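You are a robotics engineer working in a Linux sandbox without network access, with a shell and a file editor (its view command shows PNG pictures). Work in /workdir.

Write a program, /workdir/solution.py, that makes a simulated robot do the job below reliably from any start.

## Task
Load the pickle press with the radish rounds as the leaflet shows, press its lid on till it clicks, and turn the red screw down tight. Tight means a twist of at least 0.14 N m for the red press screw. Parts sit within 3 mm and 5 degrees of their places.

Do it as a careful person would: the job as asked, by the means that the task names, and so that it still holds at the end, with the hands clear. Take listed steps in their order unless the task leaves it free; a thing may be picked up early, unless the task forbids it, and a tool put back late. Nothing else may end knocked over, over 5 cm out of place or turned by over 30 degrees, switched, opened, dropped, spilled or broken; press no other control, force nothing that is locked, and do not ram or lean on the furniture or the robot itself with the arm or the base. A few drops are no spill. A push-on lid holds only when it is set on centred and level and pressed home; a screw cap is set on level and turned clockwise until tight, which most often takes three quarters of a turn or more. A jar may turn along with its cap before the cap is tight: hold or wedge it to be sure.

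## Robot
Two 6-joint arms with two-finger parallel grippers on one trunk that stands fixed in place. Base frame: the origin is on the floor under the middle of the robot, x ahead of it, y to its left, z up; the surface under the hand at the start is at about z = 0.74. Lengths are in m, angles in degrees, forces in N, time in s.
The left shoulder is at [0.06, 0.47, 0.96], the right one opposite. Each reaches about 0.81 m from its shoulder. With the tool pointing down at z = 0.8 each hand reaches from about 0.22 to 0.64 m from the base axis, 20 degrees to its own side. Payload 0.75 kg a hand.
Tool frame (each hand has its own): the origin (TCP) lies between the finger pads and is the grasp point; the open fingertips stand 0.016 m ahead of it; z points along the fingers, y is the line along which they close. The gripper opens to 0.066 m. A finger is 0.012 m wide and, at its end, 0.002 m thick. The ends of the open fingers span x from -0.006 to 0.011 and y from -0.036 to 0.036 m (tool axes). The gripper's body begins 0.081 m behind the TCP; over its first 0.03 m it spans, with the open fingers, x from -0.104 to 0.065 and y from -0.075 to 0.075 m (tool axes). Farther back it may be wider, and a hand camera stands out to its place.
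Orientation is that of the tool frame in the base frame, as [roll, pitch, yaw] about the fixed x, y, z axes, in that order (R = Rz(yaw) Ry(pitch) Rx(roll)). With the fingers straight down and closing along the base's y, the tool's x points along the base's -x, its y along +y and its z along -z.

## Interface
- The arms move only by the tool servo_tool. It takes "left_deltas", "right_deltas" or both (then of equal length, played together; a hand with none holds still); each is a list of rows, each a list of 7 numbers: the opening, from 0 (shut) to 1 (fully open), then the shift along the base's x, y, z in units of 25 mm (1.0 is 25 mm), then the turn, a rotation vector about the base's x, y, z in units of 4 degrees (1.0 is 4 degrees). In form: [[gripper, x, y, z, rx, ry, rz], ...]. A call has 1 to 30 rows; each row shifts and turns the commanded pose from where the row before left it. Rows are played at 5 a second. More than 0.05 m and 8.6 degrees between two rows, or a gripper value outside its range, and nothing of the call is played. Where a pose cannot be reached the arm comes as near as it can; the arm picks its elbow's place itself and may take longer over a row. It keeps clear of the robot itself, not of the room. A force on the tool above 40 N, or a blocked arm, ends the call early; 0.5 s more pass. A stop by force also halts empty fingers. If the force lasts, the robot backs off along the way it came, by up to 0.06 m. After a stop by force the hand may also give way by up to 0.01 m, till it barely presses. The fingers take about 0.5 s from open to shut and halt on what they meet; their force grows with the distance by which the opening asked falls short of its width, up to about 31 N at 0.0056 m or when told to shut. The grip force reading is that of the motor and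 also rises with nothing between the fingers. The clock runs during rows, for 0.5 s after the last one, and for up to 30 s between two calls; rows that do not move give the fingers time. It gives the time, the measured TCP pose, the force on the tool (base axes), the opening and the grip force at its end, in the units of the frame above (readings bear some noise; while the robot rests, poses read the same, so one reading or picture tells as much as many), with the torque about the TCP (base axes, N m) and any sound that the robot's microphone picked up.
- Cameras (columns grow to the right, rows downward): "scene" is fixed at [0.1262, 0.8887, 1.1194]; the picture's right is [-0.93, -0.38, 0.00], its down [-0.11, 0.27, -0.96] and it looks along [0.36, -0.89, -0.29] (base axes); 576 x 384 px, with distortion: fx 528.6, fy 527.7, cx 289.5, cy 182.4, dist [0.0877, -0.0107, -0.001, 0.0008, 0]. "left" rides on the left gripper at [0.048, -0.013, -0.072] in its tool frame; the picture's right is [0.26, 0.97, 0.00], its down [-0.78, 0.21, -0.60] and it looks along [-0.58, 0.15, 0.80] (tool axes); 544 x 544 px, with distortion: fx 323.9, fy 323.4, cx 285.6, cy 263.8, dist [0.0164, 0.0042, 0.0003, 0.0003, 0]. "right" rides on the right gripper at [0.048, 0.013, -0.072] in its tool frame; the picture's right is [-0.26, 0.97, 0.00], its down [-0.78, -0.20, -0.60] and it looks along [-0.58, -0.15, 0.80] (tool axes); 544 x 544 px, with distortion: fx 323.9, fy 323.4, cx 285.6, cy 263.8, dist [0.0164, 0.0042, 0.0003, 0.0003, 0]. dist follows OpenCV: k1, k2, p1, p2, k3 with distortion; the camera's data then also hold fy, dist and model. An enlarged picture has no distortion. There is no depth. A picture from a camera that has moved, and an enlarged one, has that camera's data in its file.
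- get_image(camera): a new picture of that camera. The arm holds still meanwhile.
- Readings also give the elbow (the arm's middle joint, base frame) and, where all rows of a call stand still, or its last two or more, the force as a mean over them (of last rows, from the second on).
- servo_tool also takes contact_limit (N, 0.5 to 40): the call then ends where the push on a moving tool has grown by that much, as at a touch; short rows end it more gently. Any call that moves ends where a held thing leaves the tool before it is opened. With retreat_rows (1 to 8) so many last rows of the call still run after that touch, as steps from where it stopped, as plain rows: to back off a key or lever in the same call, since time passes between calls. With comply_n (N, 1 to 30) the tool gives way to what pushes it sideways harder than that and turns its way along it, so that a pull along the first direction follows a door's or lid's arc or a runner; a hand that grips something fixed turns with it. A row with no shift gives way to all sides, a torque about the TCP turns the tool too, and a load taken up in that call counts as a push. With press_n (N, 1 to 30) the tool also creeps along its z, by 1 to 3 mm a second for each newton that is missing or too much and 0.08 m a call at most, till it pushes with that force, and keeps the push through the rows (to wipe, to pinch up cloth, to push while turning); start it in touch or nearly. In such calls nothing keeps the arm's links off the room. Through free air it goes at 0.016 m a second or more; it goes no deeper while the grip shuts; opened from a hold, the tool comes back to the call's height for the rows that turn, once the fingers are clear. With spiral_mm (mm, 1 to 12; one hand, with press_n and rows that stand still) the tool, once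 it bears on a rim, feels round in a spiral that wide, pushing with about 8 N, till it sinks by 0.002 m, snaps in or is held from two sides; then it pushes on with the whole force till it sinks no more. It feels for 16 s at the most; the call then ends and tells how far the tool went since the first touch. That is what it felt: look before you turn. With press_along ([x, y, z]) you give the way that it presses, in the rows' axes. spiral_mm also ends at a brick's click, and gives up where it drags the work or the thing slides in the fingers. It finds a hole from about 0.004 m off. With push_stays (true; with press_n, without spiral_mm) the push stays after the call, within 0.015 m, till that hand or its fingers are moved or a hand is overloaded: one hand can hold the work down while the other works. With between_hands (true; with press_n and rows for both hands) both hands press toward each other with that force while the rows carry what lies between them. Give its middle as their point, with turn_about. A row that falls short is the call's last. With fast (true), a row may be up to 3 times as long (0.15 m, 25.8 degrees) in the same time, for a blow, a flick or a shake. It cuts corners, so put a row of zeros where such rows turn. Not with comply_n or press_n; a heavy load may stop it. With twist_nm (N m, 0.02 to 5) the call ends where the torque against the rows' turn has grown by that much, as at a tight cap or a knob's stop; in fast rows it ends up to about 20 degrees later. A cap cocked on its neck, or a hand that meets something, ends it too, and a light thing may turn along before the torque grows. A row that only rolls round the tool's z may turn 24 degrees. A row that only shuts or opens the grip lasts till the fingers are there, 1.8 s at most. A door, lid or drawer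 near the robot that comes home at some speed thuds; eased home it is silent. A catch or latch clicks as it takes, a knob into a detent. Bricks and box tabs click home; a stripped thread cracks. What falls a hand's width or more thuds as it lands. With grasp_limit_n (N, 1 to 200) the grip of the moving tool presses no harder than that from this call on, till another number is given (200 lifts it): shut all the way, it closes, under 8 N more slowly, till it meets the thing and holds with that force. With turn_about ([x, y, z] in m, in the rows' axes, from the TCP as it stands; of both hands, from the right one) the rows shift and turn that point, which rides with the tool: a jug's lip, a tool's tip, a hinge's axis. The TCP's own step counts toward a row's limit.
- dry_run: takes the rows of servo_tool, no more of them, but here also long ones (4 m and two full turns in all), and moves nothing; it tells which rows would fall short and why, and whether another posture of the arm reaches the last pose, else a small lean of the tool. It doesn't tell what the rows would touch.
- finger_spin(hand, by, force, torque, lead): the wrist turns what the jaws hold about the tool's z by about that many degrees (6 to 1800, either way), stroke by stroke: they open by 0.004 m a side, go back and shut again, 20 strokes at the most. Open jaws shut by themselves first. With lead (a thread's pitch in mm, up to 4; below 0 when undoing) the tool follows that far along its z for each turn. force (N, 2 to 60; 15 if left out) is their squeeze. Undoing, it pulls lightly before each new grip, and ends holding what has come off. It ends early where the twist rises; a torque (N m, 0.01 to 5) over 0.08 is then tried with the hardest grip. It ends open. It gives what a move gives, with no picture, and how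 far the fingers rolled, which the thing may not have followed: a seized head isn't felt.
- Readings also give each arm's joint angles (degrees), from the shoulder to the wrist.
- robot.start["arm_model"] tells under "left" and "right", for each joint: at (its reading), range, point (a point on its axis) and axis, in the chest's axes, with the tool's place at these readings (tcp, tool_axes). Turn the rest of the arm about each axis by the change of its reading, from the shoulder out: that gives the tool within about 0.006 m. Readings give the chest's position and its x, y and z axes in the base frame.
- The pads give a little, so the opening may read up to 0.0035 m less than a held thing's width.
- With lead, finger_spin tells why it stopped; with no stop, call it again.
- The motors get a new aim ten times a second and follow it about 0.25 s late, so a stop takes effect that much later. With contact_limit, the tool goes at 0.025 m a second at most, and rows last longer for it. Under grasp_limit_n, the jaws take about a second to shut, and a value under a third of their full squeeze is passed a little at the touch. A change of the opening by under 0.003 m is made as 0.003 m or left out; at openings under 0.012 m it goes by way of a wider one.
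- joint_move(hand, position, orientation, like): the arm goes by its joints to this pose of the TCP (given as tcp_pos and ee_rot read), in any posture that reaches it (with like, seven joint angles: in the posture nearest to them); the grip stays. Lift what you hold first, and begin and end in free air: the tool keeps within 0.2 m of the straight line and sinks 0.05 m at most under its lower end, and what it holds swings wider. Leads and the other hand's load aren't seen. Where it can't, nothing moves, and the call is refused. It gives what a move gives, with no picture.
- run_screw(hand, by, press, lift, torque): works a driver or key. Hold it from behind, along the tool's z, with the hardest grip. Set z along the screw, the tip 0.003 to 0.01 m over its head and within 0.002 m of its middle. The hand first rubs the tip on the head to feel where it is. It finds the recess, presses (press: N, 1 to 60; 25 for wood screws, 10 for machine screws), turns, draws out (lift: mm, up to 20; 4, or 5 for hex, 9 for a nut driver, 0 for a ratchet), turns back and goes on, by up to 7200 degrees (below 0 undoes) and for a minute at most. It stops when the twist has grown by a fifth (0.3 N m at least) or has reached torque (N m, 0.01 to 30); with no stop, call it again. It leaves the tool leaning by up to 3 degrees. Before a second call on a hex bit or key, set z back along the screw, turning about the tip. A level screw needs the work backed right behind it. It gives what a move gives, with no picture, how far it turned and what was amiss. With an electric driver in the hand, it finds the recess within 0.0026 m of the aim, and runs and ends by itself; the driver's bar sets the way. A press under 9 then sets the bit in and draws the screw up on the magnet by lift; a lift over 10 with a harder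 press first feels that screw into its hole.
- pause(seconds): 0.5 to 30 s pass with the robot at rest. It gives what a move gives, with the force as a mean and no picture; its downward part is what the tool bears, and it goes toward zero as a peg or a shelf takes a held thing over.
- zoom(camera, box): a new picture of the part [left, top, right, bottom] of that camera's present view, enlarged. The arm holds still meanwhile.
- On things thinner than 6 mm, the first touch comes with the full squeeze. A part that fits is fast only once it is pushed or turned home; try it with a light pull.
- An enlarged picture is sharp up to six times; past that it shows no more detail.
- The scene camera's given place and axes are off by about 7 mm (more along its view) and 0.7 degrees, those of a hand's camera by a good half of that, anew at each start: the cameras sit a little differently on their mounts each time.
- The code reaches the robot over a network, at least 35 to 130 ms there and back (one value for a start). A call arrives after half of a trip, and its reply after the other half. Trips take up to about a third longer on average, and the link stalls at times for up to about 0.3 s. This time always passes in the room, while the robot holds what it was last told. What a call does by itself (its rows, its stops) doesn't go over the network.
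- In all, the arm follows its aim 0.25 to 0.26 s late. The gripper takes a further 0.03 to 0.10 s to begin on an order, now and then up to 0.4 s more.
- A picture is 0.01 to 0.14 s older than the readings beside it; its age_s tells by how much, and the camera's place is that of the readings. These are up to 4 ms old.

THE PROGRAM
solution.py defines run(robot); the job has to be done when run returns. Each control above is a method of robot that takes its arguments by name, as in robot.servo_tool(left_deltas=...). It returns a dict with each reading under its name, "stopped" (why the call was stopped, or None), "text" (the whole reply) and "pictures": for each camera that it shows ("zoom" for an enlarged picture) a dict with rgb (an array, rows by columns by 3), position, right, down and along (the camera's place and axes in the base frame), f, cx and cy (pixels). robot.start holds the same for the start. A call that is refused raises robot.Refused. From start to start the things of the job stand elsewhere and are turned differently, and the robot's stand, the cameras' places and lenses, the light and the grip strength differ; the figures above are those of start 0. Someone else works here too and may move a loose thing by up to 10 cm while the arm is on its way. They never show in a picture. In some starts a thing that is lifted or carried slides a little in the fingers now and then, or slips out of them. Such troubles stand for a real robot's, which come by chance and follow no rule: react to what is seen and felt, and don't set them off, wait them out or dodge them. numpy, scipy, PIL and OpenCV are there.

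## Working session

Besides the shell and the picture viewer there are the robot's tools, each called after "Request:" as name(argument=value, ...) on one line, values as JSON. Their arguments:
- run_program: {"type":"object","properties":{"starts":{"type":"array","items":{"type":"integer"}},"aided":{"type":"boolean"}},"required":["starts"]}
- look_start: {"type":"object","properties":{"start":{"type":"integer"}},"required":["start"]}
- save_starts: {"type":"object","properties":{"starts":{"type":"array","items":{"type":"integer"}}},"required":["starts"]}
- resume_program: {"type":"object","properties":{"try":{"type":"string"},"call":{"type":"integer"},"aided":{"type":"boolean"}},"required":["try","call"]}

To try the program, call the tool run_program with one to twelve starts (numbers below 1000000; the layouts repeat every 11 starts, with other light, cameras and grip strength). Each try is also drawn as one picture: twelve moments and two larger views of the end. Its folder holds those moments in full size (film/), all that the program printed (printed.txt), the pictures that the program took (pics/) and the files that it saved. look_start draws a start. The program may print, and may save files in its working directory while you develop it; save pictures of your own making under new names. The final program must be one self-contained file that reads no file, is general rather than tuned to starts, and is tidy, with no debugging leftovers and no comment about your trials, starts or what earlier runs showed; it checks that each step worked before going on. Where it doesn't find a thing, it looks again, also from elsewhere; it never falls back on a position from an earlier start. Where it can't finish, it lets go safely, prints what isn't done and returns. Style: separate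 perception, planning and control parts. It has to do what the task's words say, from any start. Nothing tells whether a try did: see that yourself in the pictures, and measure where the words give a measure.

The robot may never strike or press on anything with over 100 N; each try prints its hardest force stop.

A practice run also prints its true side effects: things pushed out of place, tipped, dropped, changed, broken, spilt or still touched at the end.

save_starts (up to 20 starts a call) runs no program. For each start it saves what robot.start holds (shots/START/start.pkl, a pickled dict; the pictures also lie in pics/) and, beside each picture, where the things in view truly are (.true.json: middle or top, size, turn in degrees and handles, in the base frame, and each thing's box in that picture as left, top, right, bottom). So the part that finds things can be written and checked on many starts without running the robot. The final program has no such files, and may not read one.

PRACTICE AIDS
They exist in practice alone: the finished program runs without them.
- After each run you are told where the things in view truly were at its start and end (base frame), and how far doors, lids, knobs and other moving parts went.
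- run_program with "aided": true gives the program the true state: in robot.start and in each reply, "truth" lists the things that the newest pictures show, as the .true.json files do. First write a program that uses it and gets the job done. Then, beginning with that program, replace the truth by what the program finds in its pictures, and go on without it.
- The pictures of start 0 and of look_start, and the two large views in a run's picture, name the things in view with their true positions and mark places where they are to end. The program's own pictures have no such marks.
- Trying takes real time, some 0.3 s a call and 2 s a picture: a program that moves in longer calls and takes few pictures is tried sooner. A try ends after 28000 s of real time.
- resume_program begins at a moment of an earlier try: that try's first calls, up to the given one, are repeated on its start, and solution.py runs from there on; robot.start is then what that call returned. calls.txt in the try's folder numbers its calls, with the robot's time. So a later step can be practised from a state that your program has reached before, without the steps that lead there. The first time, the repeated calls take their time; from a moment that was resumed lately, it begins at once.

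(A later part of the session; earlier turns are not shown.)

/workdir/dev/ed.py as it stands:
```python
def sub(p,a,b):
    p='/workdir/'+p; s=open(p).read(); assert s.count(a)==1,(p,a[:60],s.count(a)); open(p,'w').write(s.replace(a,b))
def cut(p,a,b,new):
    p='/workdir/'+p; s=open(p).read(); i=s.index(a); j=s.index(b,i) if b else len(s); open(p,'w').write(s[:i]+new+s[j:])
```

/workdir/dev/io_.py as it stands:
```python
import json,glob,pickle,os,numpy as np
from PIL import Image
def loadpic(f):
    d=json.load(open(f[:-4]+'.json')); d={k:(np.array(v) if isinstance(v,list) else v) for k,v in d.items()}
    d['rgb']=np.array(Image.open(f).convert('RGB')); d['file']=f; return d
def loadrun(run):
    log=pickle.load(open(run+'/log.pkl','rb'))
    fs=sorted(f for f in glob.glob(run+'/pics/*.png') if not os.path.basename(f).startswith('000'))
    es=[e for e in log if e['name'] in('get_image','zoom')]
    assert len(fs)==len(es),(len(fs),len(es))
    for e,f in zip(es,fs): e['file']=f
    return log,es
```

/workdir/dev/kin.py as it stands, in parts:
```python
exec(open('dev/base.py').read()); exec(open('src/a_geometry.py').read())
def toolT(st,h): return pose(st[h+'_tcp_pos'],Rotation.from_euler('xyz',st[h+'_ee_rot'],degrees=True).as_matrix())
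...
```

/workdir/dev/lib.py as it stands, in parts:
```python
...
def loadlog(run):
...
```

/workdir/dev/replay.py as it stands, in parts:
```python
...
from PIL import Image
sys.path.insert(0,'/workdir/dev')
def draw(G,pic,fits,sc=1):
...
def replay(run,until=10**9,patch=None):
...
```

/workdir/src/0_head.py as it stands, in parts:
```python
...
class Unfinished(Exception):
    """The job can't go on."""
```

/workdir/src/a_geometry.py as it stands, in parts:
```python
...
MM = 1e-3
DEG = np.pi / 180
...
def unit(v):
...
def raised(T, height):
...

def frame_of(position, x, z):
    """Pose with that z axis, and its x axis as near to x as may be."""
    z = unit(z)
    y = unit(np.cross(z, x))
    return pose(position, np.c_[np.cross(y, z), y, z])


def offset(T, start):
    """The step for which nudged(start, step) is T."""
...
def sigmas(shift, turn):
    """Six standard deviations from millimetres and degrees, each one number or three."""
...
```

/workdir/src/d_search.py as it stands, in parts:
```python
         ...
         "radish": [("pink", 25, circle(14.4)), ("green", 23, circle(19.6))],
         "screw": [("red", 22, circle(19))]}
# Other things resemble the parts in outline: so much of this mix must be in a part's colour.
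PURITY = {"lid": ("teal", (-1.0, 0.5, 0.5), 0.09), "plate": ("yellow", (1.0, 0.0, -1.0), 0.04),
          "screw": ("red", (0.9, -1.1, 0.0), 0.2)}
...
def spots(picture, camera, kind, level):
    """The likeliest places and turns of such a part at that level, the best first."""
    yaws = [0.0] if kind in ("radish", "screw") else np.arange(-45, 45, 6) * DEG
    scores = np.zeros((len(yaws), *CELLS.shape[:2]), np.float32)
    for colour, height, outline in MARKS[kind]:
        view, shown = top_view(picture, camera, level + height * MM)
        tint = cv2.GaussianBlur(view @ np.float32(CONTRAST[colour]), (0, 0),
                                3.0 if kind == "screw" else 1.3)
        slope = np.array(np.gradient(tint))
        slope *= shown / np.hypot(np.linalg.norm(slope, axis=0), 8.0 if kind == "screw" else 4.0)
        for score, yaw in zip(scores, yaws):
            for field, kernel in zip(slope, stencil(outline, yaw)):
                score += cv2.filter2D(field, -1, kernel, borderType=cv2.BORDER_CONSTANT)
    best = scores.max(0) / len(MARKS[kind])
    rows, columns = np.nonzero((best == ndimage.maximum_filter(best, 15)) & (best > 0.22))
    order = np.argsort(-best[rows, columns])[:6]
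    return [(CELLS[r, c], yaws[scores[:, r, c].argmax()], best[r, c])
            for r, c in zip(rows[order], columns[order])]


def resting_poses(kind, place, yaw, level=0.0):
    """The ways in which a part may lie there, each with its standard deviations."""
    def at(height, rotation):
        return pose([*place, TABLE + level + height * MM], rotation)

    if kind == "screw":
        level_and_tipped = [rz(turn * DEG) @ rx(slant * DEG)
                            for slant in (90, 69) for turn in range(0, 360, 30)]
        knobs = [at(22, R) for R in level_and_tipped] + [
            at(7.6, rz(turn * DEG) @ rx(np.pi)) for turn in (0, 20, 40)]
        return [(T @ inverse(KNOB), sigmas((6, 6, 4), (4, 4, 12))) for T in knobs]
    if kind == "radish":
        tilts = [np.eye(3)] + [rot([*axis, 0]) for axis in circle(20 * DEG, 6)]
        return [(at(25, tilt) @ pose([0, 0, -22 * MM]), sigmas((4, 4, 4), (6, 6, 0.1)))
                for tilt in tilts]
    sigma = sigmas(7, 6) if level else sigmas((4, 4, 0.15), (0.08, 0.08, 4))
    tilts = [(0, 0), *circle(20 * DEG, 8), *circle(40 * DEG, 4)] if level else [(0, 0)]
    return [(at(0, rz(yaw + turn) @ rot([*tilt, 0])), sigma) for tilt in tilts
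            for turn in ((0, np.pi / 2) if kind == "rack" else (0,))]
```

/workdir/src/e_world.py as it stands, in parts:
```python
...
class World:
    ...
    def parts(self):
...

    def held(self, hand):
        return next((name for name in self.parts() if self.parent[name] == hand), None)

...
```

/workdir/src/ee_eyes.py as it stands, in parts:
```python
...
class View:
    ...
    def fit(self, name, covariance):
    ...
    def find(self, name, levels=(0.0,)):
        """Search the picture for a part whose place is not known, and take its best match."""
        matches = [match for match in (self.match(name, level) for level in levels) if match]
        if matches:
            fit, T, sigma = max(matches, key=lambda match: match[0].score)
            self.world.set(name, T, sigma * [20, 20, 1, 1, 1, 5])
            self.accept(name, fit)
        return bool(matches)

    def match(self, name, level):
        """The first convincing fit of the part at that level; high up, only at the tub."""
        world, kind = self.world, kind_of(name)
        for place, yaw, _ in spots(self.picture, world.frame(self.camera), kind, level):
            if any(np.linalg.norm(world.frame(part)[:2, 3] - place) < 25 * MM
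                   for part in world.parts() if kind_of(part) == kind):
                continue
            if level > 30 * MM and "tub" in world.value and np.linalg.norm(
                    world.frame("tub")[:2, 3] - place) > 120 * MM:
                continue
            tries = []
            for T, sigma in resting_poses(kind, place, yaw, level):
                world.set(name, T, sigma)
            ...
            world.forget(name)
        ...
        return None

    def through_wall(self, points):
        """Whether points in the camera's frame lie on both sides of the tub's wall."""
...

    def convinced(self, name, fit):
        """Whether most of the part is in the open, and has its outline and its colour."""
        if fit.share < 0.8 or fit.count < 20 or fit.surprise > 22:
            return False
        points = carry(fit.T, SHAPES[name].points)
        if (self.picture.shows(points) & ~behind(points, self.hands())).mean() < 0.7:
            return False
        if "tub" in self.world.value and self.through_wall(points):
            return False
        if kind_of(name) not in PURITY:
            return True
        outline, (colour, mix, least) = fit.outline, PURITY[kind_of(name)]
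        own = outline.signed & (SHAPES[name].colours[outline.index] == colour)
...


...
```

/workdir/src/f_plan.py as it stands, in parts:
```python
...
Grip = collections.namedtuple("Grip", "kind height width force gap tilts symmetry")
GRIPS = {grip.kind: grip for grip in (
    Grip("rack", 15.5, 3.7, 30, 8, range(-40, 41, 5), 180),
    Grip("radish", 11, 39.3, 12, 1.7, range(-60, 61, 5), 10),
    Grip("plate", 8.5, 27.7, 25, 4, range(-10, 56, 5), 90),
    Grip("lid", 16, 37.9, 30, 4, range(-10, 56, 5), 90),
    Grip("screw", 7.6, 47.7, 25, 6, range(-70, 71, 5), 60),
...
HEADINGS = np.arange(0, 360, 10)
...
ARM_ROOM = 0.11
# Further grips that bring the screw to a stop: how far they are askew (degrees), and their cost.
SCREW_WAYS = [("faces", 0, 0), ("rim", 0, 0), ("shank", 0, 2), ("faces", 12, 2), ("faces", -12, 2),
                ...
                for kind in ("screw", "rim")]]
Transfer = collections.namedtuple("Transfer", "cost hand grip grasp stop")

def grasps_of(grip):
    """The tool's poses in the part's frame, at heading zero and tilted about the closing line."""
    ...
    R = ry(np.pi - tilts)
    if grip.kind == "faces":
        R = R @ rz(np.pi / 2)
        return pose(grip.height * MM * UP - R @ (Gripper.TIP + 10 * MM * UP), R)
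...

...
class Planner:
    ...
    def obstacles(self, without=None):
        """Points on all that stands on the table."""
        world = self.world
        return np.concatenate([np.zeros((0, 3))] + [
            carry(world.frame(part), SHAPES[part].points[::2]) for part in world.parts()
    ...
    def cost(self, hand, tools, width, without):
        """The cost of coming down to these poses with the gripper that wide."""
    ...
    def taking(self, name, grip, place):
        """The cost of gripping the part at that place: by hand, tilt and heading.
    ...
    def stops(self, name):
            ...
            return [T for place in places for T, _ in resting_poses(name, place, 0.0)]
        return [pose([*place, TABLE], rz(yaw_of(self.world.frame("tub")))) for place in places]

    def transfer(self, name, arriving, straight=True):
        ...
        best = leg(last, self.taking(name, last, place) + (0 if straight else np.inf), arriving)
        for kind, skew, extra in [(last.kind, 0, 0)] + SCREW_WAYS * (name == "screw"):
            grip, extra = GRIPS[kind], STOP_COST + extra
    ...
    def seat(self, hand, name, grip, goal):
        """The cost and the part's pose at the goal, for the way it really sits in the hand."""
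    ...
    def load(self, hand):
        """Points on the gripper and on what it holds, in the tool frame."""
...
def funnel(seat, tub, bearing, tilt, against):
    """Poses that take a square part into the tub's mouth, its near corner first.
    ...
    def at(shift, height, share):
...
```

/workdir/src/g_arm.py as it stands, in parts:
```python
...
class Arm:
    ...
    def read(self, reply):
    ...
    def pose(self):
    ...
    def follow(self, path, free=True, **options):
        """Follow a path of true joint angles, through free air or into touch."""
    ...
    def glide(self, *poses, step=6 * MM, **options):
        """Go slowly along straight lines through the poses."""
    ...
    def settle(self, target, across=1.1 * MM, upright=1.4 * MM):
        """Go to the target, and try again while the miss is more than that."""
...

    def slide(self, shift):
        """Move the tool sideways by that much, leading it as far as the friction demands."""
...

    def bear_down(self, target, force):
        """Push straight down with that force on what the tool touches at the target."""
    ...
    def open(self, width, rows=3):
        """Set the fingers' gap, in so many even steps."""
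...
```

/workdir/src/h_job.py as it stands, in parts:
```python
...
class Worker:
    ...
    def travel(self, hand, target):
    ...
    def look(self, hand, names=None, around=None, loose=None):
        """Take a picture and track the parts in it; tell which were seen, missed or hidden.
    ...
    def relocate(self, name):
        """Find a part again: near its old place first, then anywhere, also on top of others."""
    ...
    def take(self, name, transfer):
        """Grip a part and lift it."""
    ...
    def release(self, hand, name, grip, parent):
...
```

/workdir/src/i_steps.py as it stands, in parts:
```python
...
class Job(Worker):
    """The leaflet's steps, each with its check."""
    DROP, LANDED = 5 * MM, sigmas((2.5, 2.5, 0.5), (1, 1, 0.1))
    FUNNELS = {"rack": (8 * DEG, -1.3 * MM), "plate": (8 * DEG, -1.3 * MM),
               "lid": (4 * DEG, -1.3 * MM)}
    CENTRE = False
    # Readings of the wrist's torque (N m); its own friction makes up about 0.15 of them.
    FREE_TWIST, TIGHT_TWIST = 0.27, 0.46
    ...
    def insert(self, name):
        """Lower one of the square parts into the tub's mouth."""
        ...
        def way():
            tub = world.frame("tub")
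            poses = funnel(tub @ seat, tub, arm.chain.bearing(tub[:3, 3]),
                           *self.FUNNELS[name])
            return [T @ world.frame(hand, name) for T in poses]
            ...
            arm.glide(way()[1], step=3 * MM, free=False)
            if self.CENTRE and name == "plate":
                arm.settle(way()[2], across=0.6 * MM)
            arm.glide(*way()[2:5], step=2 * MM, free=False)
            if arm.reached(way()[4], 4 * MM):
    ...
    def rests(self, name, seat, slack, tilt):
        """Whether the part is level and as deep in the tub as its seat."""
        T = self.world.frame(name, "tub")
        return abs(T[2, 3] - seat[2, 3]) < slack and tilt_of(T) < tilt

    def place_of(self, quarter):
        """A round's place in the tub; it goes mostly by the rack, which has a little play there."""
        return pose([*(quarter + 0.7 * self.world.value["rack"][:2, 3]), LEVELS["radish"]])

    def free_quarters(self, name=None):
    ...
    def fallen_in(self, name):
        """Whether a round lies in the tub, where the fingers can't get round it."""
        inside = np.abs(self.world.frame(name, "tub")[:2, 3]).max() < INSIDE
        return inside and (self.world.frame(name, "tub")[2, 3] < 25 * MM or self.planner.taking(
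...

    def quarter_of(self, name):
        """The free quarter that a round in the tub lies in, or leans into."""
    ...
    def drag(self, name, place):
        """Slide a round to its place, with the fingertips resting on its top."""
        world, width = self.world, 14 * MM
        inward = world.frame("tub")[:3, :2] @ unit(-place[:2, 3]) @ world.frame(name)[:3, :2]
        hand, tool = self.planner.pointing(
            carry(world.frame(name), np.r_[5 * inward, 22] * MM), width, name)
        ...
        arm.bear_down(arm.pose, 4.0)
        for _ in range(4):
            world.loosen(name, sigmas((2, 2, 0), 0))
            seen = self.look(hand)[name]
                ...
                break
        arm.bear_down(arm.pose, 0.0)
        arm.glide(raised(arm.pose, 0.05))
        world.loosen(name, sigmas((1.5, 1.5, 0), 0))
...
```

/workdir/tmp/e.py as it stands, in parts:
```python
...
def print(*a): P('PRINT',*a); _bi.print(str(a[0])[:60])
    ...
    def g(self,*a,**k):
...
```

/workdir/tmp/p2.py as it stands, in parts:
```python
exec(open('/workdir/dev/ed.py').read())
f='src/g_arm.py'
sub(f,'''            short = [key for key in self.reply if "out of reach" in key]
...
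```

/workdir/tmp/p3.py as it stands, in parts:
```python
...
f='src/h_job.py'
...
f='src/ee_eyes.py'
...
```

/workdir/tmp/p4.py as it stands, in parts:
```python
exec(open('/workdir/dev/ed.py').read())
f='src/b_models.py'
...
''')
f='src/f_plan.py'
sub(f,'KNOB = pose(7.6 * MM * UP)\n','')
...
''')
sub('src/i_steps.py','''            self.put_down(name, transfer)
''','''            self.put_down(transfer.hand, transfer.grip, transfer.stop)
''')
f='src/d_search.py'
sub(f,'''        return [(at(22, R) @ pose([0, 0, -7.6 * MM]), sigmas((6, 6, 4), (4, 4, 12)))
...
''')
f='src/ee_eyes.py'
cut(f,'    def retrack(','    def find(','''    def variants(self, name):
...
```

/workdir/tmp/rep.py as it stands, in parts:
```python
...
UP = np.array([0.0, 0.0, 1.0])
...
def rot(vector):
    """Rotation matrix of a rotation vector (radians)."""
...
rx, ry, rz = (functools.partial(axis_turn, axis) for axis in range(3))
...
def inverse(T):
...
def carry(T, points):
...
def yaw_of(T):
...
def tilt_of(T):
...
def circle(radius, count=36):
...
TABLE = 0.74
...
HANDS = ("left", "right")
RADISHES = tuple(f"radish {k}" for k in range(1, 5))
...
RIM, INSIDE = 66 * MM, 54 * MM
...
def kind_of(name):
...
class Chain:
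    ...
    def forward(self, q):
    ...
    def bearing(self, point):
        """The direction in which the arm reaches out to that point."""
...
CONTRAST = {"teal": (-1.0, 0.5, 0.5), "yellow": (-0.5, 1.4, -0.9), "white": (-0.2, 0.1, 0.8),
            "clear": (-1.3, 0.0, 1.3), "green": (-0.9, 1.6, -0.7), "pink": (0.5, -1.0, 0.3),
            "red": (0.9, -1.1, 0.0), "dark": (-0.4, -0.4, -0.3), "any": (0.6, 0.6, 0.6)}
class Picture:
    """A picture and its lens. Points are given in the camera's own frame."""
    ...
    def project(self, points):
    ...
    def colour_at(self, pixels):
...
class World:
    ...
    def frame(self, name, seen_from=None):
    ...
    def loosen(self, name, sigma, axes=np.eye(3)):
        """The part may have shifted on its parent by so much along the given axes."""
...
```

```bash
cd /workdir && export OMP_NUM_THREADS=1; cat > tmp/g2.py <<'E'
import sys; sys.path.insert(0,'/workdir/dev')
from replay import *
def patch(G):
    A=G['Arm']; f=A.slide; g=A.glide
    def slide(s,shift):
        p=s.pose[:2,3]; f(s,shift); print('slide',G['_R'][0].n,np.round(shift*1000,2),np.round((s.pose[:2,3]-p)*1000,2))
    A.slide=slide
G=replay('runs/040_start155',156,patch)
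E
python3 tmp/g2.py | tail
```

```text
slide 117 [-1.94  0.18] [-1.73  0.29]
slide 129 [-2.06  0.08] [-1.94  0.2 ]
slide 131 [-1.92  0.06] [-1.62  0.27]
slide 133 [-1.94  0.03] [-1.74  0.17]
slide 135 [-1.84 -0.01] [-1.5   0.16]
slide 147 [-1.66  0.26] [-1.68  0.41]
slide 149 [-1.58  0.17] [-1.68  0.45]
slide 151 [-1.56  0.2 ] [-1.78  0.38]
slide 153 [-1.37  0.15] [-1.43  0.29]
replay ends at 157 get_image
```

```bash
cd /workdir && export OMP_NUM_THREADS=1; cat > tmp/g2.py <<'E'
import sys; sys.path.insert(0,'/workdir/dev')
from replay import *
def patch(G):
    W=G['World']; f=W.moved
    def moved(s,hand,angles):
        f(s,hand,angles); n=G['_R'][0].n if G['_R'] else 0
        if 124<n<140: print(n,np.round(np.degrees(angles),2),np.round(s.chains[hand].forward(angles)[:3,3]*1000,1),np.round(s.frame(hand)[:3,3]*1000,1))
    W.moved=moved
G=replay('runs/040_start155',141,patch)
E
python3 tmp/g2.py | tail -16
```

```text
125 [ 49.33  60.84  42.56 -15.15  81.02 -83.29] [469.9 -71.9 791.4] [471.7 -60.  792.1]
126 [ 49.32  61.13  42.58 -15.16  80.75 -83.13] [470.  -72.  788.4] [471.8 -60.1 789. ]
127 [ 49.31  61.13  42.59 -15.17  80.64 -83.13] [470.3 -71.8 788.3] [472.1 -59.9 789. ]
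128 [ 49.19  61.26  42.33 -15.29  80.61 -83.29] [472.  -72.2 788.4] [473.8 -60.3 789.1]
129 [ 49.32  60.66  43.57 -15.24  79.83 -83.08] [470.1 -72.  788.1] [471.7 -59.9 788.8]
130 [ 49.21  60.91  43.   -15.28  80.09 -83.27] [471.7 -72.2 788.5] [473.3 -60.1 789.1]
131 [ 49.33  60.55  43.75 -15.26  79.66 -83.05] [470.1 -71.9 788.2] [471.8 -59.9 788.7]
132 [ 49.21  60.82  43.15 -15.27  79.93 -83.28] [471.7 -72.1 788.6] [473.5 -60.  789.1]
133 [ 49.31  60.52  43.8  -15.16  79.62 -83.09] [470.  -71.9 788.2] [471.7 -59.9 788.6]
134 [ 49.23  60.69  43.45 -15.28  79.67 -83.22] [471.5 -72.  788.3] [473.2 -60.  788.7]
135 [ 49.31  60.43  43.99 -15.17  79.42 -83.05] [470.  -71.8 788.1] [471.9 -59.9 788.7]
136 [ 49.31  60.49  43.79 -15.14  79.76 -83.09] [469.7 -72.1 788.6] [471.6 -60.2 789.2]
137 [ 49.34  57.15  40.88 -14.82  85.84 -84.52] [469.3 -71.6 837.3] [471.2 -59.9 838. ]
138 [48.55 49.7  42.25 -0.98 96.25 -0.65] [419.1 -68.3 900.1] [421.2 -57.1 900.9]
139 [48.5  49.74 42.16 -1.05 96.27 -0.78] [419.8 -68.7 900.1] [421.9 -57.5 900.9]
replay ends at 142 get_image
```

```bash
cd /workdir && export OMP_NUM_THREADS=1; cat > dev/slips.py <<'E'
exec(open('/workdir/dev/lib.py').read())
import re,glob
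for run in sorted(sum([glob.glob(a) for a in sys.argv[1:]],[])):
    if not os.path.exists(run+'/out.txt'): continue
    L=open(run+'/out.txt').read().split('\n'); log=None
    for i,l in enumerate(L):
        m=re.match(r'PRINT the (.*) slipped',l)
        if not m or 'CHAOS' in L[i-1]: continue
        log=log or pickle.load(open(run+'/log.pkl','rb'))
        t=[x for x in L[:i] if ' TAKE ' in x][-1]; a=int(re.match(r'\[(\d+)',t)[1]); h='left' if ' left ' in t else 'right'
        b=int(re.match(r'\[(\d+)',[x for x in L[i:] if x.startswith('[')][0])[1]); off=log[1]['n']-1
        s=[e for e in log[a-off:b-off+1] if 'grasp_limit_n' in e['args']][-1]; e=log[b-off]
        f=[x for x in L[i:] if 'found' in x][:1]
        print(run[5:],m[1],'calls since grip',b-s['n'],'dt %.0f'%(e['time']-s['time']),'moved',np.round((np.array(e[h+'_tcp_pos'])-s[h+'_tcp_pos'])*1000),f and f[0].split('tilt')[1])
E
python3 dev/slips.py 'runs/03[0-9]_*' 'runs/040_*'
```

```text
030_start111 radish 2 calls since grip 5 dt 18 moved [-84. 123.  12.] []
030_start112 radish 1 calls since grip 2 dt 6 moved [  2. 110.  16.] []
030_start115 radish 2 calls since grip 3 dt 6 moved [ 28. 101.  78.] []
030_start118 radish 2 calls since grip 2 dt 8 moved [-167.  136.   13.] []
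030_start118 radish 2 calls since grip 1 dt 3 moved [ 1.  1. 35.] []
035_start126 radish 4 calls since grip 2 dt 5 moved [ 2.  1. 32.] []
036_start135 lid calls since grip 4 dt 8 moved [  -5. -152.  103.] []
038_start142 rack calls since grip 2 dt 4 moved [ 0. -0. 31.]  0 true [([0.302, 0.104, 0.753], -92.0, 0)]
038_start144 radish 4 calls since grip 2 dt 4 moved [ 1.  1. 29.]  15 true [([0.562, -0.191, 0.755], -47.0, 15)]
038_start144 screw calls since grip 4 dt 8 moved [ -1.   1. 113.]  64 true [([0.47, -0.122, 0.761], -59.0, 72)]
040_start152 plate calls since grip 2 dt 5 moved [-0.  0. 36.]  1 true [([0.452, 0.149, 0.783], -90.0, 0)]
040_start157 plate calls since grip 4 dt 8 moved [-108.    9.   47.]  1 true [([0.328, 0.03, 0.751], -92.0, 0)]
```

```bash
cd /workdir && export OMP_NUM_THREADS=1; cat > tmp/p.py <<'E'
exec(open('dev/ed.py').read())
cut('src/i_steps.py','''    FUNNELS = {''','''    # Readings of the wrist''','''    FUNNELS = {"rack": (8 * DEG, -1.3 * MM), "plate": (8 * DEG, -0.3 * MM),
               "lid": (4 * DEG, -1.3 * MM)}
''')
sub('src/i_steps.py','''            if self.CENTRE and name == "plate":
                arm.settle(way()[2], across=0.6 * MM)
''','')
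sub('src/i_steps.py','''            poses = funnel(tub @ seat, tub, arm.chain.bearing(tub[:3, 3]),
                           *self.FUNNELS[name])''','''            poses = funnel(tub @ seat, tub, arm.chain.bearing(tub[:3, 3]), *self.FUNNELS[name])''')
sub('src/i_steps.py','0.7 * self.world.value["rack"]','0.6 * self.world.value["rack"]')
cut('src/i_steps.py','''        for _ in range(4):
            world.loosen(name, sigmas((2, 2, 0), 0))''','''        arm.bear_down(arm.pose, 0.0)
        arm.glide(raised(arm.pose, 0.05))''','''        aim, touch = arm.pose, world.frame(hand, name)
        for _ in range(20):
            world.loosen(name, sigmas((1.5, 1.5, 0), 0))
            self.look(hand)
            miss = offset(world.frame("tub") @ place, world.frame(name))[:2]
            slip = offset(world.frame(hand, name), touch)[:2]
            if np.linalg.norm(miss) < 0.7 * MM or np.linalg.norm(slip) > 8 * MM:
                break
            here = arm.pose
            lead = max(offset(aim, here)[:2] @ unit(miss), 0) + 0.6 * min(np.hypot(*miss), 3 * MM)
            aim = shifted(here, min(lead, 7 * MM) * unit(miss))
            arm.glide(aim, free=False)
            world.value[name] = shifted(
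                world.value[name], offset(arm.pose, here)[:2] @ world.frame("tub")[:2, :2])
''')
sub('src/i_steps.py','''        """Slide a round to its place, with the fingertips resting on its top."""''','''        """Slide a round to its place, with the fingertips resting on its top.

        The hand's aim leads it more and more, until the round is seen to follow.
        """''')
cut('src/g_arm.py','    def slide(self','    def bear_down','')
sub('src/a_geometry.py','''def frame_of(position, x, z):
    """Pose with that z axis, and its x axis as near to x as may be."""
    z = unit(z)
    y = unit(np.cross(z, x))
    return pose(position, np.c_[np.cross(y, z), y, z])
''','''def shifted(T, sideways):
    return pose(T[:3, 3] + [*sideways, 0], T[:3, :3])
''')
E
python3 tmp/p.py; grep -n "frame_of\|impose\|\.slide" src/*.py dev/full.py dev/chaos.py dev/logged.py; ls cases; cat dev/case.py dev/findat.py
```

```text
src/e_world.py:126:    def impose(self, name, seen_from, T, sigma):
037_start136_73.pkl
037_start136_76.pkl
037_start136_79.pkl
037_start136_82.pkl
037_start136_84.pkl
037_start136_86.pkl
037_start136_88.pkl
037_start136_93.pkl
037_start136_95.pkl
037_start137_184.pkl
037_start137_263.pkl
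037_start137_266.pkl
037_start137_268.pkl
037_start137_278.pkl
037_start137_32.pkl
exec(open('/workdir/dev/lib.py').read())
from replay import draw
def load_case(f):
    st,sh,hand,pics,truth=pickle.load(open(f,'rb')); w=World.__new__(World); vars(w).update(st); w.chains={}
    for h,p in sh.items(): w.chains[h]=Chain.__new__(Chain); w.chains[h].shoulder=p
    return View(w,hand,Picture(list(pics.values())[0])),truth
if __name__=='__main__':
    ims=[]
    for f in sys.argv[1:]:
        view,truth=load_case(f); w=view.world
        for n in w.uncovered(): view.track(n)
        conv=view.convinced; fits=[]
        def c(name,fit):
            r=conv(name,fit)
            if fit.share>0.6: print('   ',r,'share %.2f count %d s=%.0f score %.0f'%(fit.share,fit.count,getattr(fit,'surprise',-1),fit.score),np.round((w.frame(view.camera)@fit.T)[:3,3],3),round(tilt_of(w.frame(view.camera)@fit.T)/DEG))
            fits.append(fit); return r
        view.convinced=c
        for n in [n for n in Worker.PARTS if n not in w.value]:
            t=time.time(); r=view.find(n,Worker.HEAPED); print(f,n,r,r and (np.round(w.frame(n)[:3,3],3),round(tilt_of(w.frame(n))/DEG)),'%.1fs'%(time.time()-t))
        ims.append(draw(globals(),view.picture,sorted(fits,key=lambda f:-f.score)[:1]))
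    ims+=[ims[0]*0]*(-len(ims)%min(3,len(ims))); k=min(3,len(ims))
    Image.fromarray(np.vstack([np.hstack(ims[i:i+k]) for i in range(0,len(ims),k)])).save('tmp/m.png')
# usage: findat.py run 'mark' step name call...  : replays to each call, then prints what find() makes of that picture
import sys,os,pickle,copy,time
sys.path.insert(0,'/workdir/dev')
from replay import *
def states(run,calls):
    """Worlds and views at these calls, from the run's own program."""
    G={}; exec(compile(open(run+'/solution.py').read().replace('Arm.play=_chaos','Arm.play=_chaos if not OFF else _replayed'),run,'exec'),G:=dict(OFF=True,_replayed=None))
    f=Fake(run,max(calls)); out={}; play=G.get('_play',G['Arm'].play)
    def rep(self,rows,**o):
        if f.k+2<len(f.log) and f.log[f.k+2]['name']=='pause' and not f.log[f.k+1]['stopped'] and self.world.held(self.hand):
            self.read(self.robot.servo_tool()); self.read(self.robot.pause()); self.lose_command(); self.check_load()
        return play(self,rows,**o)
    G['Arm'].play=rep
    view=G['Eyes'].view
    def v(self,*a):
        r=view(self,*a)
        if f.k in calls: out[f.k]=(copy.deepcopy({k:x for k,x in vars(r.world).items() if k!='chains'}),{h:c.shoulder for h,c in r.world.chains.items()},r.hand,f.reply(f.log[f.k])['pictures'],f.log[f.k].get('truth'))
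        return r
    G['Eyes'].view=v
    try: G['run'](f)
    except Stop: pass
    return out
if __name__=='__main__':
    run=sys.argv[1]; calls=[int(c) for c in sys.argv[2:]]; os.makedirs('/workdir/cases',exist_ok=True)
    for c,s in states(run,calls).items(): pickle.dump(s,open(f'/workdir/cases/{os.path.basename(run)}_{c}.pkl','wb')); print('saved',c)
```

```bash
cd /workdir && export OMP_NUM_THREADS=1; cat > tmp/p.py <<'E'
exec(open('dev/ed.py').read())
cut('src/e_world.py','''
    def impose(''',None,'')
sub('src/d_search.py','''         "screw": [("red", 22, circle(19))]}
''','''         "upset radish": [("green", 22, circle(17))],
         "screw": [("red", 22, circle(19))]}
BLOBS = ("upset radish", "screw")
''')
sub('src/d_search.py','''    yaws = [0.0] if kind in ("radish", "screw") else np.arange(-45, 45, 6) * DEG
''','''    yaws = [0.0] if kind in ("radish", *BLOBS) else np.arange(-45, 45, 6) * DEG
    blur, faint = (3.0, 8.0) if kind in BLOBS else (1.3, 4.0)
''')
sub('src/d_search.py','''        tint = cv2.GaussianBlur(view @ np.float32(CONTRAST[colour]), (0, 0),
                                3.0 if kind == "screw" else 1.3)
''','''        tint = cv2.GaussianBlur(view @ np.float32(CONTRAST[colour]), (0, 0), blur)
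''')
sub('src/d_search.py','8.0 if kind == "screw" else 4.0)','faint)')
sub('src/d_search.py','''    if kind == "radish":
        tilts =''','''    if kind == "upset radish":
        middles = [at(19.6, rz(turn * DEG) @ rx(np.pi / 2)) for turn in range(0, 360, 30)]
        middles += [at(11, rot([*axis, 0]) @ rx(np.pi)) for axis in [(0, 0), *circle(20 * DEG, 4)]]
        return [(T @ pose(-11 * MM * UP), sigmas((6, 6, 4), (6, 6, 12))) for T in middles]
    if kind == "radish":
        tilts =''')
sub('src/ee_eyes.py','''        matches = [match for match in (self.match(name, level) for level in levels) if match]
''','''        kinds = [kind_of(name)] + ["upset radish"] * (name in RADISHES and len(levels) > 1)
        matches = [self.match(name, kind, level) for kind in kinds for level in levels]
        matches = [match for match in matches if match]
''')
sub('src/ee_eyes.py','''    def match(self, name, level):''','''    def match(self, name, kind, level):''')
sub('src/ee_eyes.py','''        world, kind = self.world, kind_of(name)
        for place''','''        world = self.world
        for place''')
sub('src/ee_eyes.py','''for part in world.parts() if kind_of(part) == kind):''','''for part in world.parts() if kind_of(part) == kind_of(name)):''')
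sub('src/ee_eyes.py','''        if kind_of(name) not in PURITY:
            return True
''','''        if name in RADISHES and fit.T[:3, 2] @ unit(fit.T[:3, 3]) > 0.2:
            red, green, blue = self.picture.colour_at(self.picture.project(fit.T[None, :3, 3]))[0]
            return green > 1.1 * max(red, blue)
        if name not in PURITY:
            return True
''')
sub('src/ee_eyes.py','PURITY[kind_of(name)]','PURITY[name]')
sub('src/ee_eyes.py','''        """Whether most of the part is in the open, and has its outline and its colour."""''','''        """Whether most of the part is in the open, and has its outline and its colour.

        A radish round's underside is plain green.
        """''')
sub('src/f_plan.py','''    Grip("plate", 8.5''','''    Grip("underside", 11, 39.3, 12, 4, range(-60, 61, 5), 10),
    Grip("plate", 8.5''')
cut('src/f_plan.py','# Further grips that bring','Transfer = ','''# Further grips that bring a part to a stop: how far they are askew (degrees), and their cost.
DETOURS = {"radish": [("underside", 0, 0)],
           "screw": [("faces", 0, 0), ("rim", 0, 0), ("shank", 0, 2), ("faces", 12, 2),
                     ("faces", -12, 2), *[(kind, skew, abs(skew) / 5)
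                                          for skew in (12, -12, 24, -24)
                                          for kind in ("screw", "rim")]]}
''')
sub('src/f_plan.py','SCREW_WAYS * (name == "screw")','DETOURS.get(last.kind, [])')
sub('src/f_plan.py','''    if grip.kind == "faces":
''','''    if grip.kind == "underside":
        return pose(2 * grip.height * MM * UP, ry(np.pi)) @ grasps_of(GRIPS["radish"])
    if grip.kind == "faces":
''')
sub('src/f_plan.py','''        return [pose([*place, TABLE], rz(yaw_of(self.world.frame("tub")))) for place in places]
''','''        stops = [pose([*place, TABLE], rz(yaw_of(self.world.frame("tub")))) for place in places]
        if name in RADISHES and self.world.upset(name):
            stops += [T for place in places for T, _ in resting_poses("upset radish", place, 0.0)
                      if T[2, 2] > -0.5]
        return stops
''')
sub('src/e_world.py','''    def held(self, hand):''','''    def upset(self, name):
        return tilt_of(self.frame(name)) > 50 * DEG

    def held(self, hand):''')
cut('src/i_steps.py','''        inside = np.abs(self.world.frame(name, "tub")[:2, 3]).max() < INSIDE''','''    def quarter_of''','''        T = self.world.frame(name, "tub")
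        if np.abs(T[:2, 3]).max() > INSIDE or self.world.upset(name):
            return False
        return T[2, 3] < 25 * MM or self.planner.taking(
            name, GRIPS["radish"], self.world.frame(name)).min() > 8

''')
E
python3 tmp/p.py; python3 dev/mk.py dev/full.py; python3 dev/case.py cases/037_start136_{73,76,79,82}.pkl 2>&1 | cut -c1-140 | tail -30
```

```text
    False share 0.98 count 41 s=47 score 16 [ 0.46 -0.18  0.76] 1
    False share 0.90 count 45 s=49 score 15 [ 0.46 -0.18  0.76] 0
    False share 0.61 count 11 s=12 score 4 [ 0.59 -0.1   0.77] 94
    False share 1.00 count 38 s=14 score 19 [ 0.33 -0.1   0.76] 176
    False share 1.00 count 36 s=9 score 19 [ 0.33 -0.1   0.76] 176
    False share 1.00 count 36 s=4 score 19 [ 0.33 -0.1   0.76] 176
    False share 0.97 count 37 s=15 score 18 [ 0.33 -0.1   0.76] 176
    False share 0.81 count 29 s=30 score 7 [0.45 0.05 0.76] 115
    False share 0.77 count 27 s=20 score 6 [0.45 0.05 0.76] 115
    False share 0.75 count 24 s=9 score 5 [0.42 0.03 0.76] 88
    False share 0.80 count 8 s=13 score 2 [ 0.46 -0.14  0.77] 92
    False share 1.00 count 37 s=13 score 19 [ 0.33 -0.1   0.76] 176
    False share 1.00 count 35 s=16 score 18 [ 0.33 -0.1   0.76] 176
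    False share 0.76 count 29 s=30 score 6 [0.44 0.05 0.77] 115
    False share 0.76 count 29 s=22 score 6 [0.44 0.05 0.77] 116
    False share 0.77 count 27 s=9 score 6 [0.42 0.03 0.77] 88
    False share 0.76 count 26 s=4 score 6 [0.42 0.03 0.77] 88
    False share 0.73 count 27 s=30 score 5 [0.44 0.05 0.78] 115
    False share 1.00 count 38 s=56 score 19 [ 0.33 -0.1   0.77] 176
    False share 0.70 count 7 s=12 score 1 [ 0.45 -0.12  0.78] 93
    False share 0.77 count 10 s=15 score 2 [ 0.71 -0.3   0.78] 106
    False share 0.80 count 32 s=23 score 8 [0.43 0.05 0.79] 116
    False share 0.79 count 31 s=32 score 8 [0.43 0.05 0.79] 116
    False share 0.78 count 29 s=7 score 7 [0.41 0.03 0.79] 88
    False share 0.77 count 30 s=3 score 7 [0.41 0.03 0.79] 89
    False share 0.77 count 30 s=32 score 7 [0.43 0.05 0.79] 116
    False share 0.62 count 8 s=8 score -1 [ 0.53 -0.06  0.8 ] 93
    False share 0.61 count 11 s=11 score -2 [ 0.43 -0.13  0.81] 96
    True share 0.97 count 38 s=7 score 15 [0.39 0.03 0.83] 88
cases/037_start136_82.pkl radish 2 True (array([0.39, 0.03, 0.83]), 88) 11.4s
```

View /workdir/tmp/m.png

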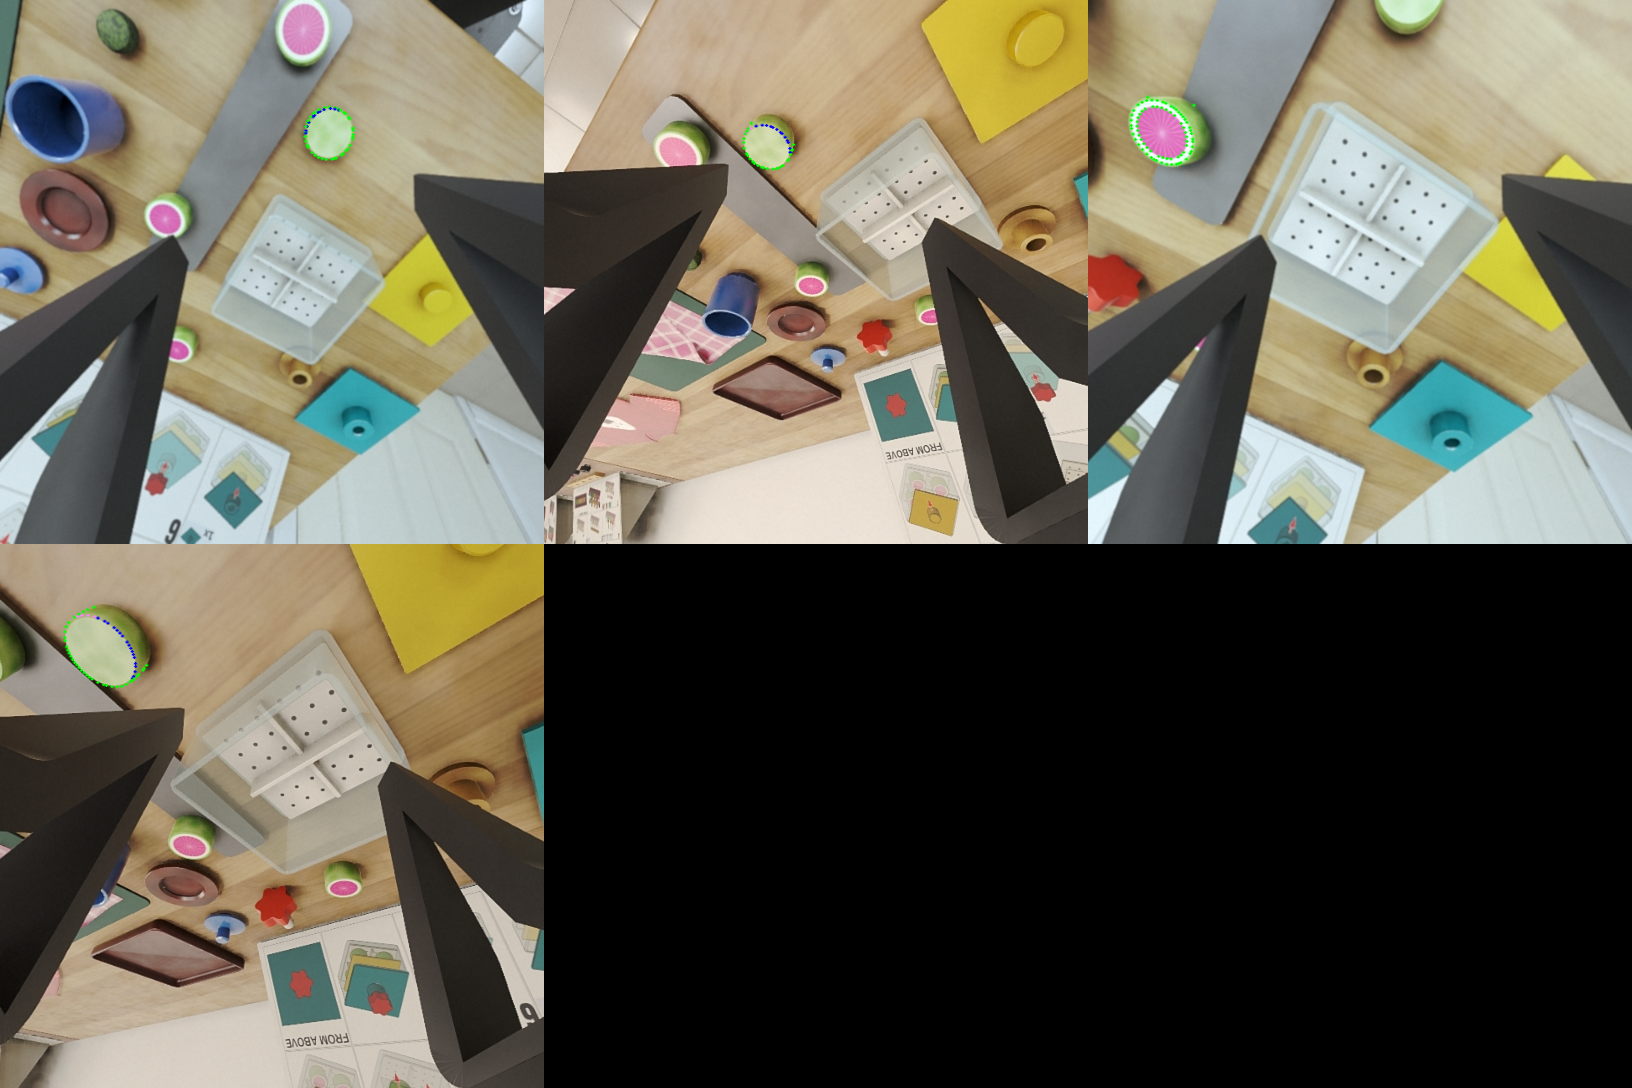

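```bash
cd /workdir && export OMP_NUM_THREADS=1; cat > tmp/c1.py <<'E'
exec(open('/workdir/dev/lib.py').read())
import glob,json
# wall colour of radishes vs other things, from aided logs: use est poses
rows=collections.defaultdict(list)
for run in sorted(glob.glob('runs/040_*')+glob.glob('runs/038_*')):
    log=loadlog(run); k=0
    for e in log[17:200]:
        if 'est' not in e or e['name']!='get_image' or 'file' not in e: continue
        k+=1
        if k%4: continue
        cam,p=list(e['pics'].items())[0]; pic=Picture(dict(p,rgb=np.array(Image.open(e['file']).convert('RGB'))))
        for n,(T,par) in e['est'].items():
            if par is None and e['seen'].get(n) and kind_of(n) in('radish','plate'):
                t=[t for t in e['truth'] if t['name']==('radish round' if n!='plate' else 'pressure plate') and np.linalg.norm(np.array(t['centre'])-T[:3,3])<0.04]
                if not t: continue
                # box-based: most green pixel share in the true box
                b=t[0].get('box'); 
                if not b: continue
                b=b if not isinstance(b,dict) else list(b.values())[0]
                x0,y0,x1,y1=[int(max(v,0)) for v in b]; im=pic.smooth[y0:y1,x0:x1].reshape(-1,3)
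                if len(im)<200: continue
                s=im.sum(1); g=(im[:,1]-im[:,0])/s; y=(im[:,1]-im[:,2])/s; m=y>0.12
                if m.sum()>30: rows[kind_of(n),run[-3:],cam].append(np.percentile(g[m],80))
for kind in('radish','plate'):
    v=np.array([np.median(x) for k,x in rows.items() if k[0]==kind]); print(kind,len(v),np.round(np.percentile(v,[0,5,50,95,100]),3) if len(v) else '')
e=[e for e in log if 'truth' in e and e['name']=='get_image'][3]; print(e['truth'][0])
E
python3 tmp/c1.py; python3 - <<'E'
from PIL import Image; import numpy as np
a=np.array(Image.open('/workdir/tmp/m.png'))
for p in [(328,132),(768,146),(780,122),(100,650),(135,630),(1408,10),(1408,30),(1000,90),(440,640),(1200,125)]: print(p,a[p[1],p[0]])
E
```

```text
radish 0 
plate 0 
{'name': 'pickle press tub', 'centre': [0.49, -0.1, 0.773], 'size': [0.116, 0.116, 0.066], 'yaw': -6.0, 'tilt': 0, 'foot_top_z': [0.74, 0.806]}
(328, 132) [184 218 168]
(768, 146) [206 218 167]
(780, 122) [126 130  55]
(100, 650) [190 201 162]
(135, 630) [115 117  48]
(1408, 10) [212 242 213]
(1408, 30) [121 134  66]
(1000, 90) [205 181  56]
(440, 640) [187 164  48]
(1200, 125) [107 155  68]
```

```bash
cd /workdir && export OMP_NUM_THREADS=1; cat > tmp/p.py <<'E'
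exec(open('dev/ed.py').read())
cut('src/ee_eyes.py','''        if name in RADISHES and fit.T[:3, 2]''','''        if name not in PURITY''','''        if name in RADISHES and fit.T[:3, 2] @ unit(fit.T[:3, 3]) > -0.2:
            red, green, blue = self.picture.colour_at(self.picture.project(points.mean(0)[None]))[0]
            return green > max(0.98 * red, 1.1 * blue)
''')
sub('src/ee_eyes.py',"A radish round's underside is plain green.","A radish round that doesn't show its pink top must be green.")
cut('src/ee_eyes.py','''        kinds = [kind_of(name)] + [''','''        if matches:''','''        ways = [(kind_of(name), level) for level in levels]
        if name in RADISHES and len(levels) > 1:
            ways += [("upset radish", level) for level in levels[:3]]
        matches = [match for match in (self.match(name, *way) for way in ways) if match]
''')
E
python3 tmp/p.py; python3 dev/mk.py dev/full.py; python3 dev/case.py cases/037_start136_*.pkl 2>&1 | grep -v "^    False" | cut -c1-140 | tail -30
cat > tmp/x.py <<'E'
# upset two rounds on purpose once the rack is in
_load=Job.load_rounds
def _upset(self):
    w=self.world; pl=self.planner
    for name,flip in zip(sorted(RADISHES,key=lambda n:w.frame(n)[0,3])[:2],(2,1)):
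        for k in range(flip):
            g=GRIPS['radish' if k==0 else 'underside']; best=None; first=pl.taking(name,g,w.frame(name))
            for T,_ in resting_poses('upset radish',pl.vacant[0]+[0,0.035*(3-2*flip)],0.0)[:12] if k==0 else resting_poses('upset radish',pl.vacant[0]+[0,0.035*(3-2*flip)],0.0)[12:13]:
                tot=first+pl.taking(name,g,T).min(2,keepdims=True); h,t,d=np.unravel_index(tot.argmin(),tot.shape)
                if best is None or tot.min()<best.cost: best=Transfer(tot.min(),HANDS[h],g,pose(rotation=rz(HEADINGS[d]*DEG))@grasps_of(g)[t],T)
            self.take(name,best); arm=self.arms[best.hand]; seat=pl.seat(best.hand,name,g,best.stop)[1]; tool=seat@w.frame(best.hand,name)
            self.travel(best.hand,raised(tool,0.03)); arm.glide(raised(tool,0.002),free=False); self.release(best.hand,name,g,None); self.relocate(name)
    _load(self)
Job.load_rounds=_upset
def _done(self,name): raise Unfinished('test over')
Job.cover_rounds=_done
E
(cat dev/full.py; echo 'DROPS=[]'; cat dev/chaos.py tmp/x.py) > tmp/e.py; python3 dev/mk.py tmp/e.py
```

```text
    True share 1.00 count 39 s=2 score 20 [ 0.33 -0.1   0.77] 179
    True share 1.00 count 37 s=7 score 19 [ 0.33 -0.1   0.77] 169
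cases/037_start136_73.pkl radish 2 True (array([ 0.33, -0.1 ,  0.77]), 179) 5.5s
    True share 0.81 count 35 s=20 score 9 [ 0.46 -0.18  0.76] 1
    True share 1.00 count 27 s=8 score 15 [ 0.33 -0.1   0.77] 176
    True share 1.00 count 26 s=10 score 13 [ 0.33 -0.1   0.77] 175
    True share 0.90 count 27 s=15 score 10 [ 0.33 -0.09  0.78] 161
cases/037_start136_76.pkl radish 2 True (array([ 0.33, -0.1 ,  0.76]), 175) 4.0s
cases/037_start136_79.pkl radish 2 False False 8.7s
    True share 0.87 count 41 s=21 score 13 [ 0.61 -0.11  0.75] 1
    True share 1.00 count 38 s=14 score 19 [ 0.33 -0.1   0.76] 176
    True share 1.00 count 37 s=13 score 19 [ 0.33 -0.1   0.76] 176
cases/037_start136_82.pkl radish 2 True (array([ 0.33, -0.1 ,  0.76]), 176) 6.0s
cases/037_start136_84.pkl radish 2 False False 5.4s
cases/037_start136_86.pkl radish 2 False False 5.9s
cases/037_start136_88.pkl radish 2 False False 5.7s
    True share 1.00 count 37 s=6 score 19 [ 0.33 -0.1   0.77] 163
    True share 1.00 count 38 s=1 score 20 [ 0.33 -0.1   0.77] 164
    True share 1.00 count 35 s=15 score 17 [ 0.33 -0.1   0.78] 165
cases/037_start136_93.pkl radish 2 True (array([ 0.33, -0.1 ,  0.77]), 164) 3.6s
cases/037_start136_95.pkl radish 2 False False 8.0s
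```

```bash
cd /workdir && export OMP_NUM_THREADS=1; cat > tmp/p.py <<'E'
exec(open('dev/ed.py').read())
sub('src/ee_eyes.py','''            if any(np.linalg.norm(world.frame(part)[:2, 3] - place) < 25 * MM
                   for part in world.parts() if kind_of(part) == kind_of(name)):
                continue
''','''            if self.known(name, carry(inverse(world.frame(self.camera)),
                                      [*place, TABLE + level + 22 * MM])):
                continue
''')
sub('src/ee_eyes.py','''    def through_wall(self, points):''','''    def known(self, name, point):
        """Whether another part of this kind is known to lie in the line of sight of the point."""
        middles = [carry(self.world.frame(part, self.camera), 16 * MM * UP)
                   for part in self.world.parts() if kind_of(part) == kind_of(name)]
        return any(np.linalg.norm(np.cross(middle, unit(point))) < 18 * MM for middle in middles)

    def through_wall(self, points):''')
sub('src/ee_eyes.py','''        if "tub" in self.world.value and self.through_wall(points):
''','''        if self.known(name, points.mean(0)) or (
                "tub" in self.world.value and self.through_wall(points)):
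''')
E
python3 tmp/p.py; python3 dev/mk.py dev/full.py; python3 dev/case.py cases/037_start136_{73,76,82}.pkl 2>&1 | grep -v "^    False" | cut -c1-140 | tail -30; python3 dev/mk.py tmp/e.py; python3 dev/replay.py runs/040_start153 17 2>&1 | tail -3
```

```text
    True share 1.00 count 39 s=2 score 20 [ 0.33 -0.1   0.77] 179
    True share 1.00 count 37 s=7 score 19 [ 0.33 -0.1   0.77] 169
cases/037_start136_73.pkl radish 2 True (array([ 0.33, -0.1 ,  0.77]), 179) 4.8s
    True share 1.00 count 27 s=8 score 15 [ 0.33 -0.1   0.77] 176
    True share 1.00 count 26 s=10 score 13 [ 0.33 -0.1   0.77] 175
    True share 0.90 count 27 s=15 score 10 [ 0.33 -0.09  0.78] 161
cases/037_start136_76.pkl radish 2 True (array([ 0.33, -0.1 ,  0.76]), 175) 3.5s
    True share 1.00 count 38 s=14 score 19 [ 0.33 -0.1   0.76] 176
    True share 1.00 count 37 s=13 score 19 [ 0.33 -0.1   0.76] 176
cases/037_start136_82.pkl radish 2 True (array([ 0.33, -0.1 ,  0.76]), 176) 3.1s
replay ends at 18 servo_tool
```

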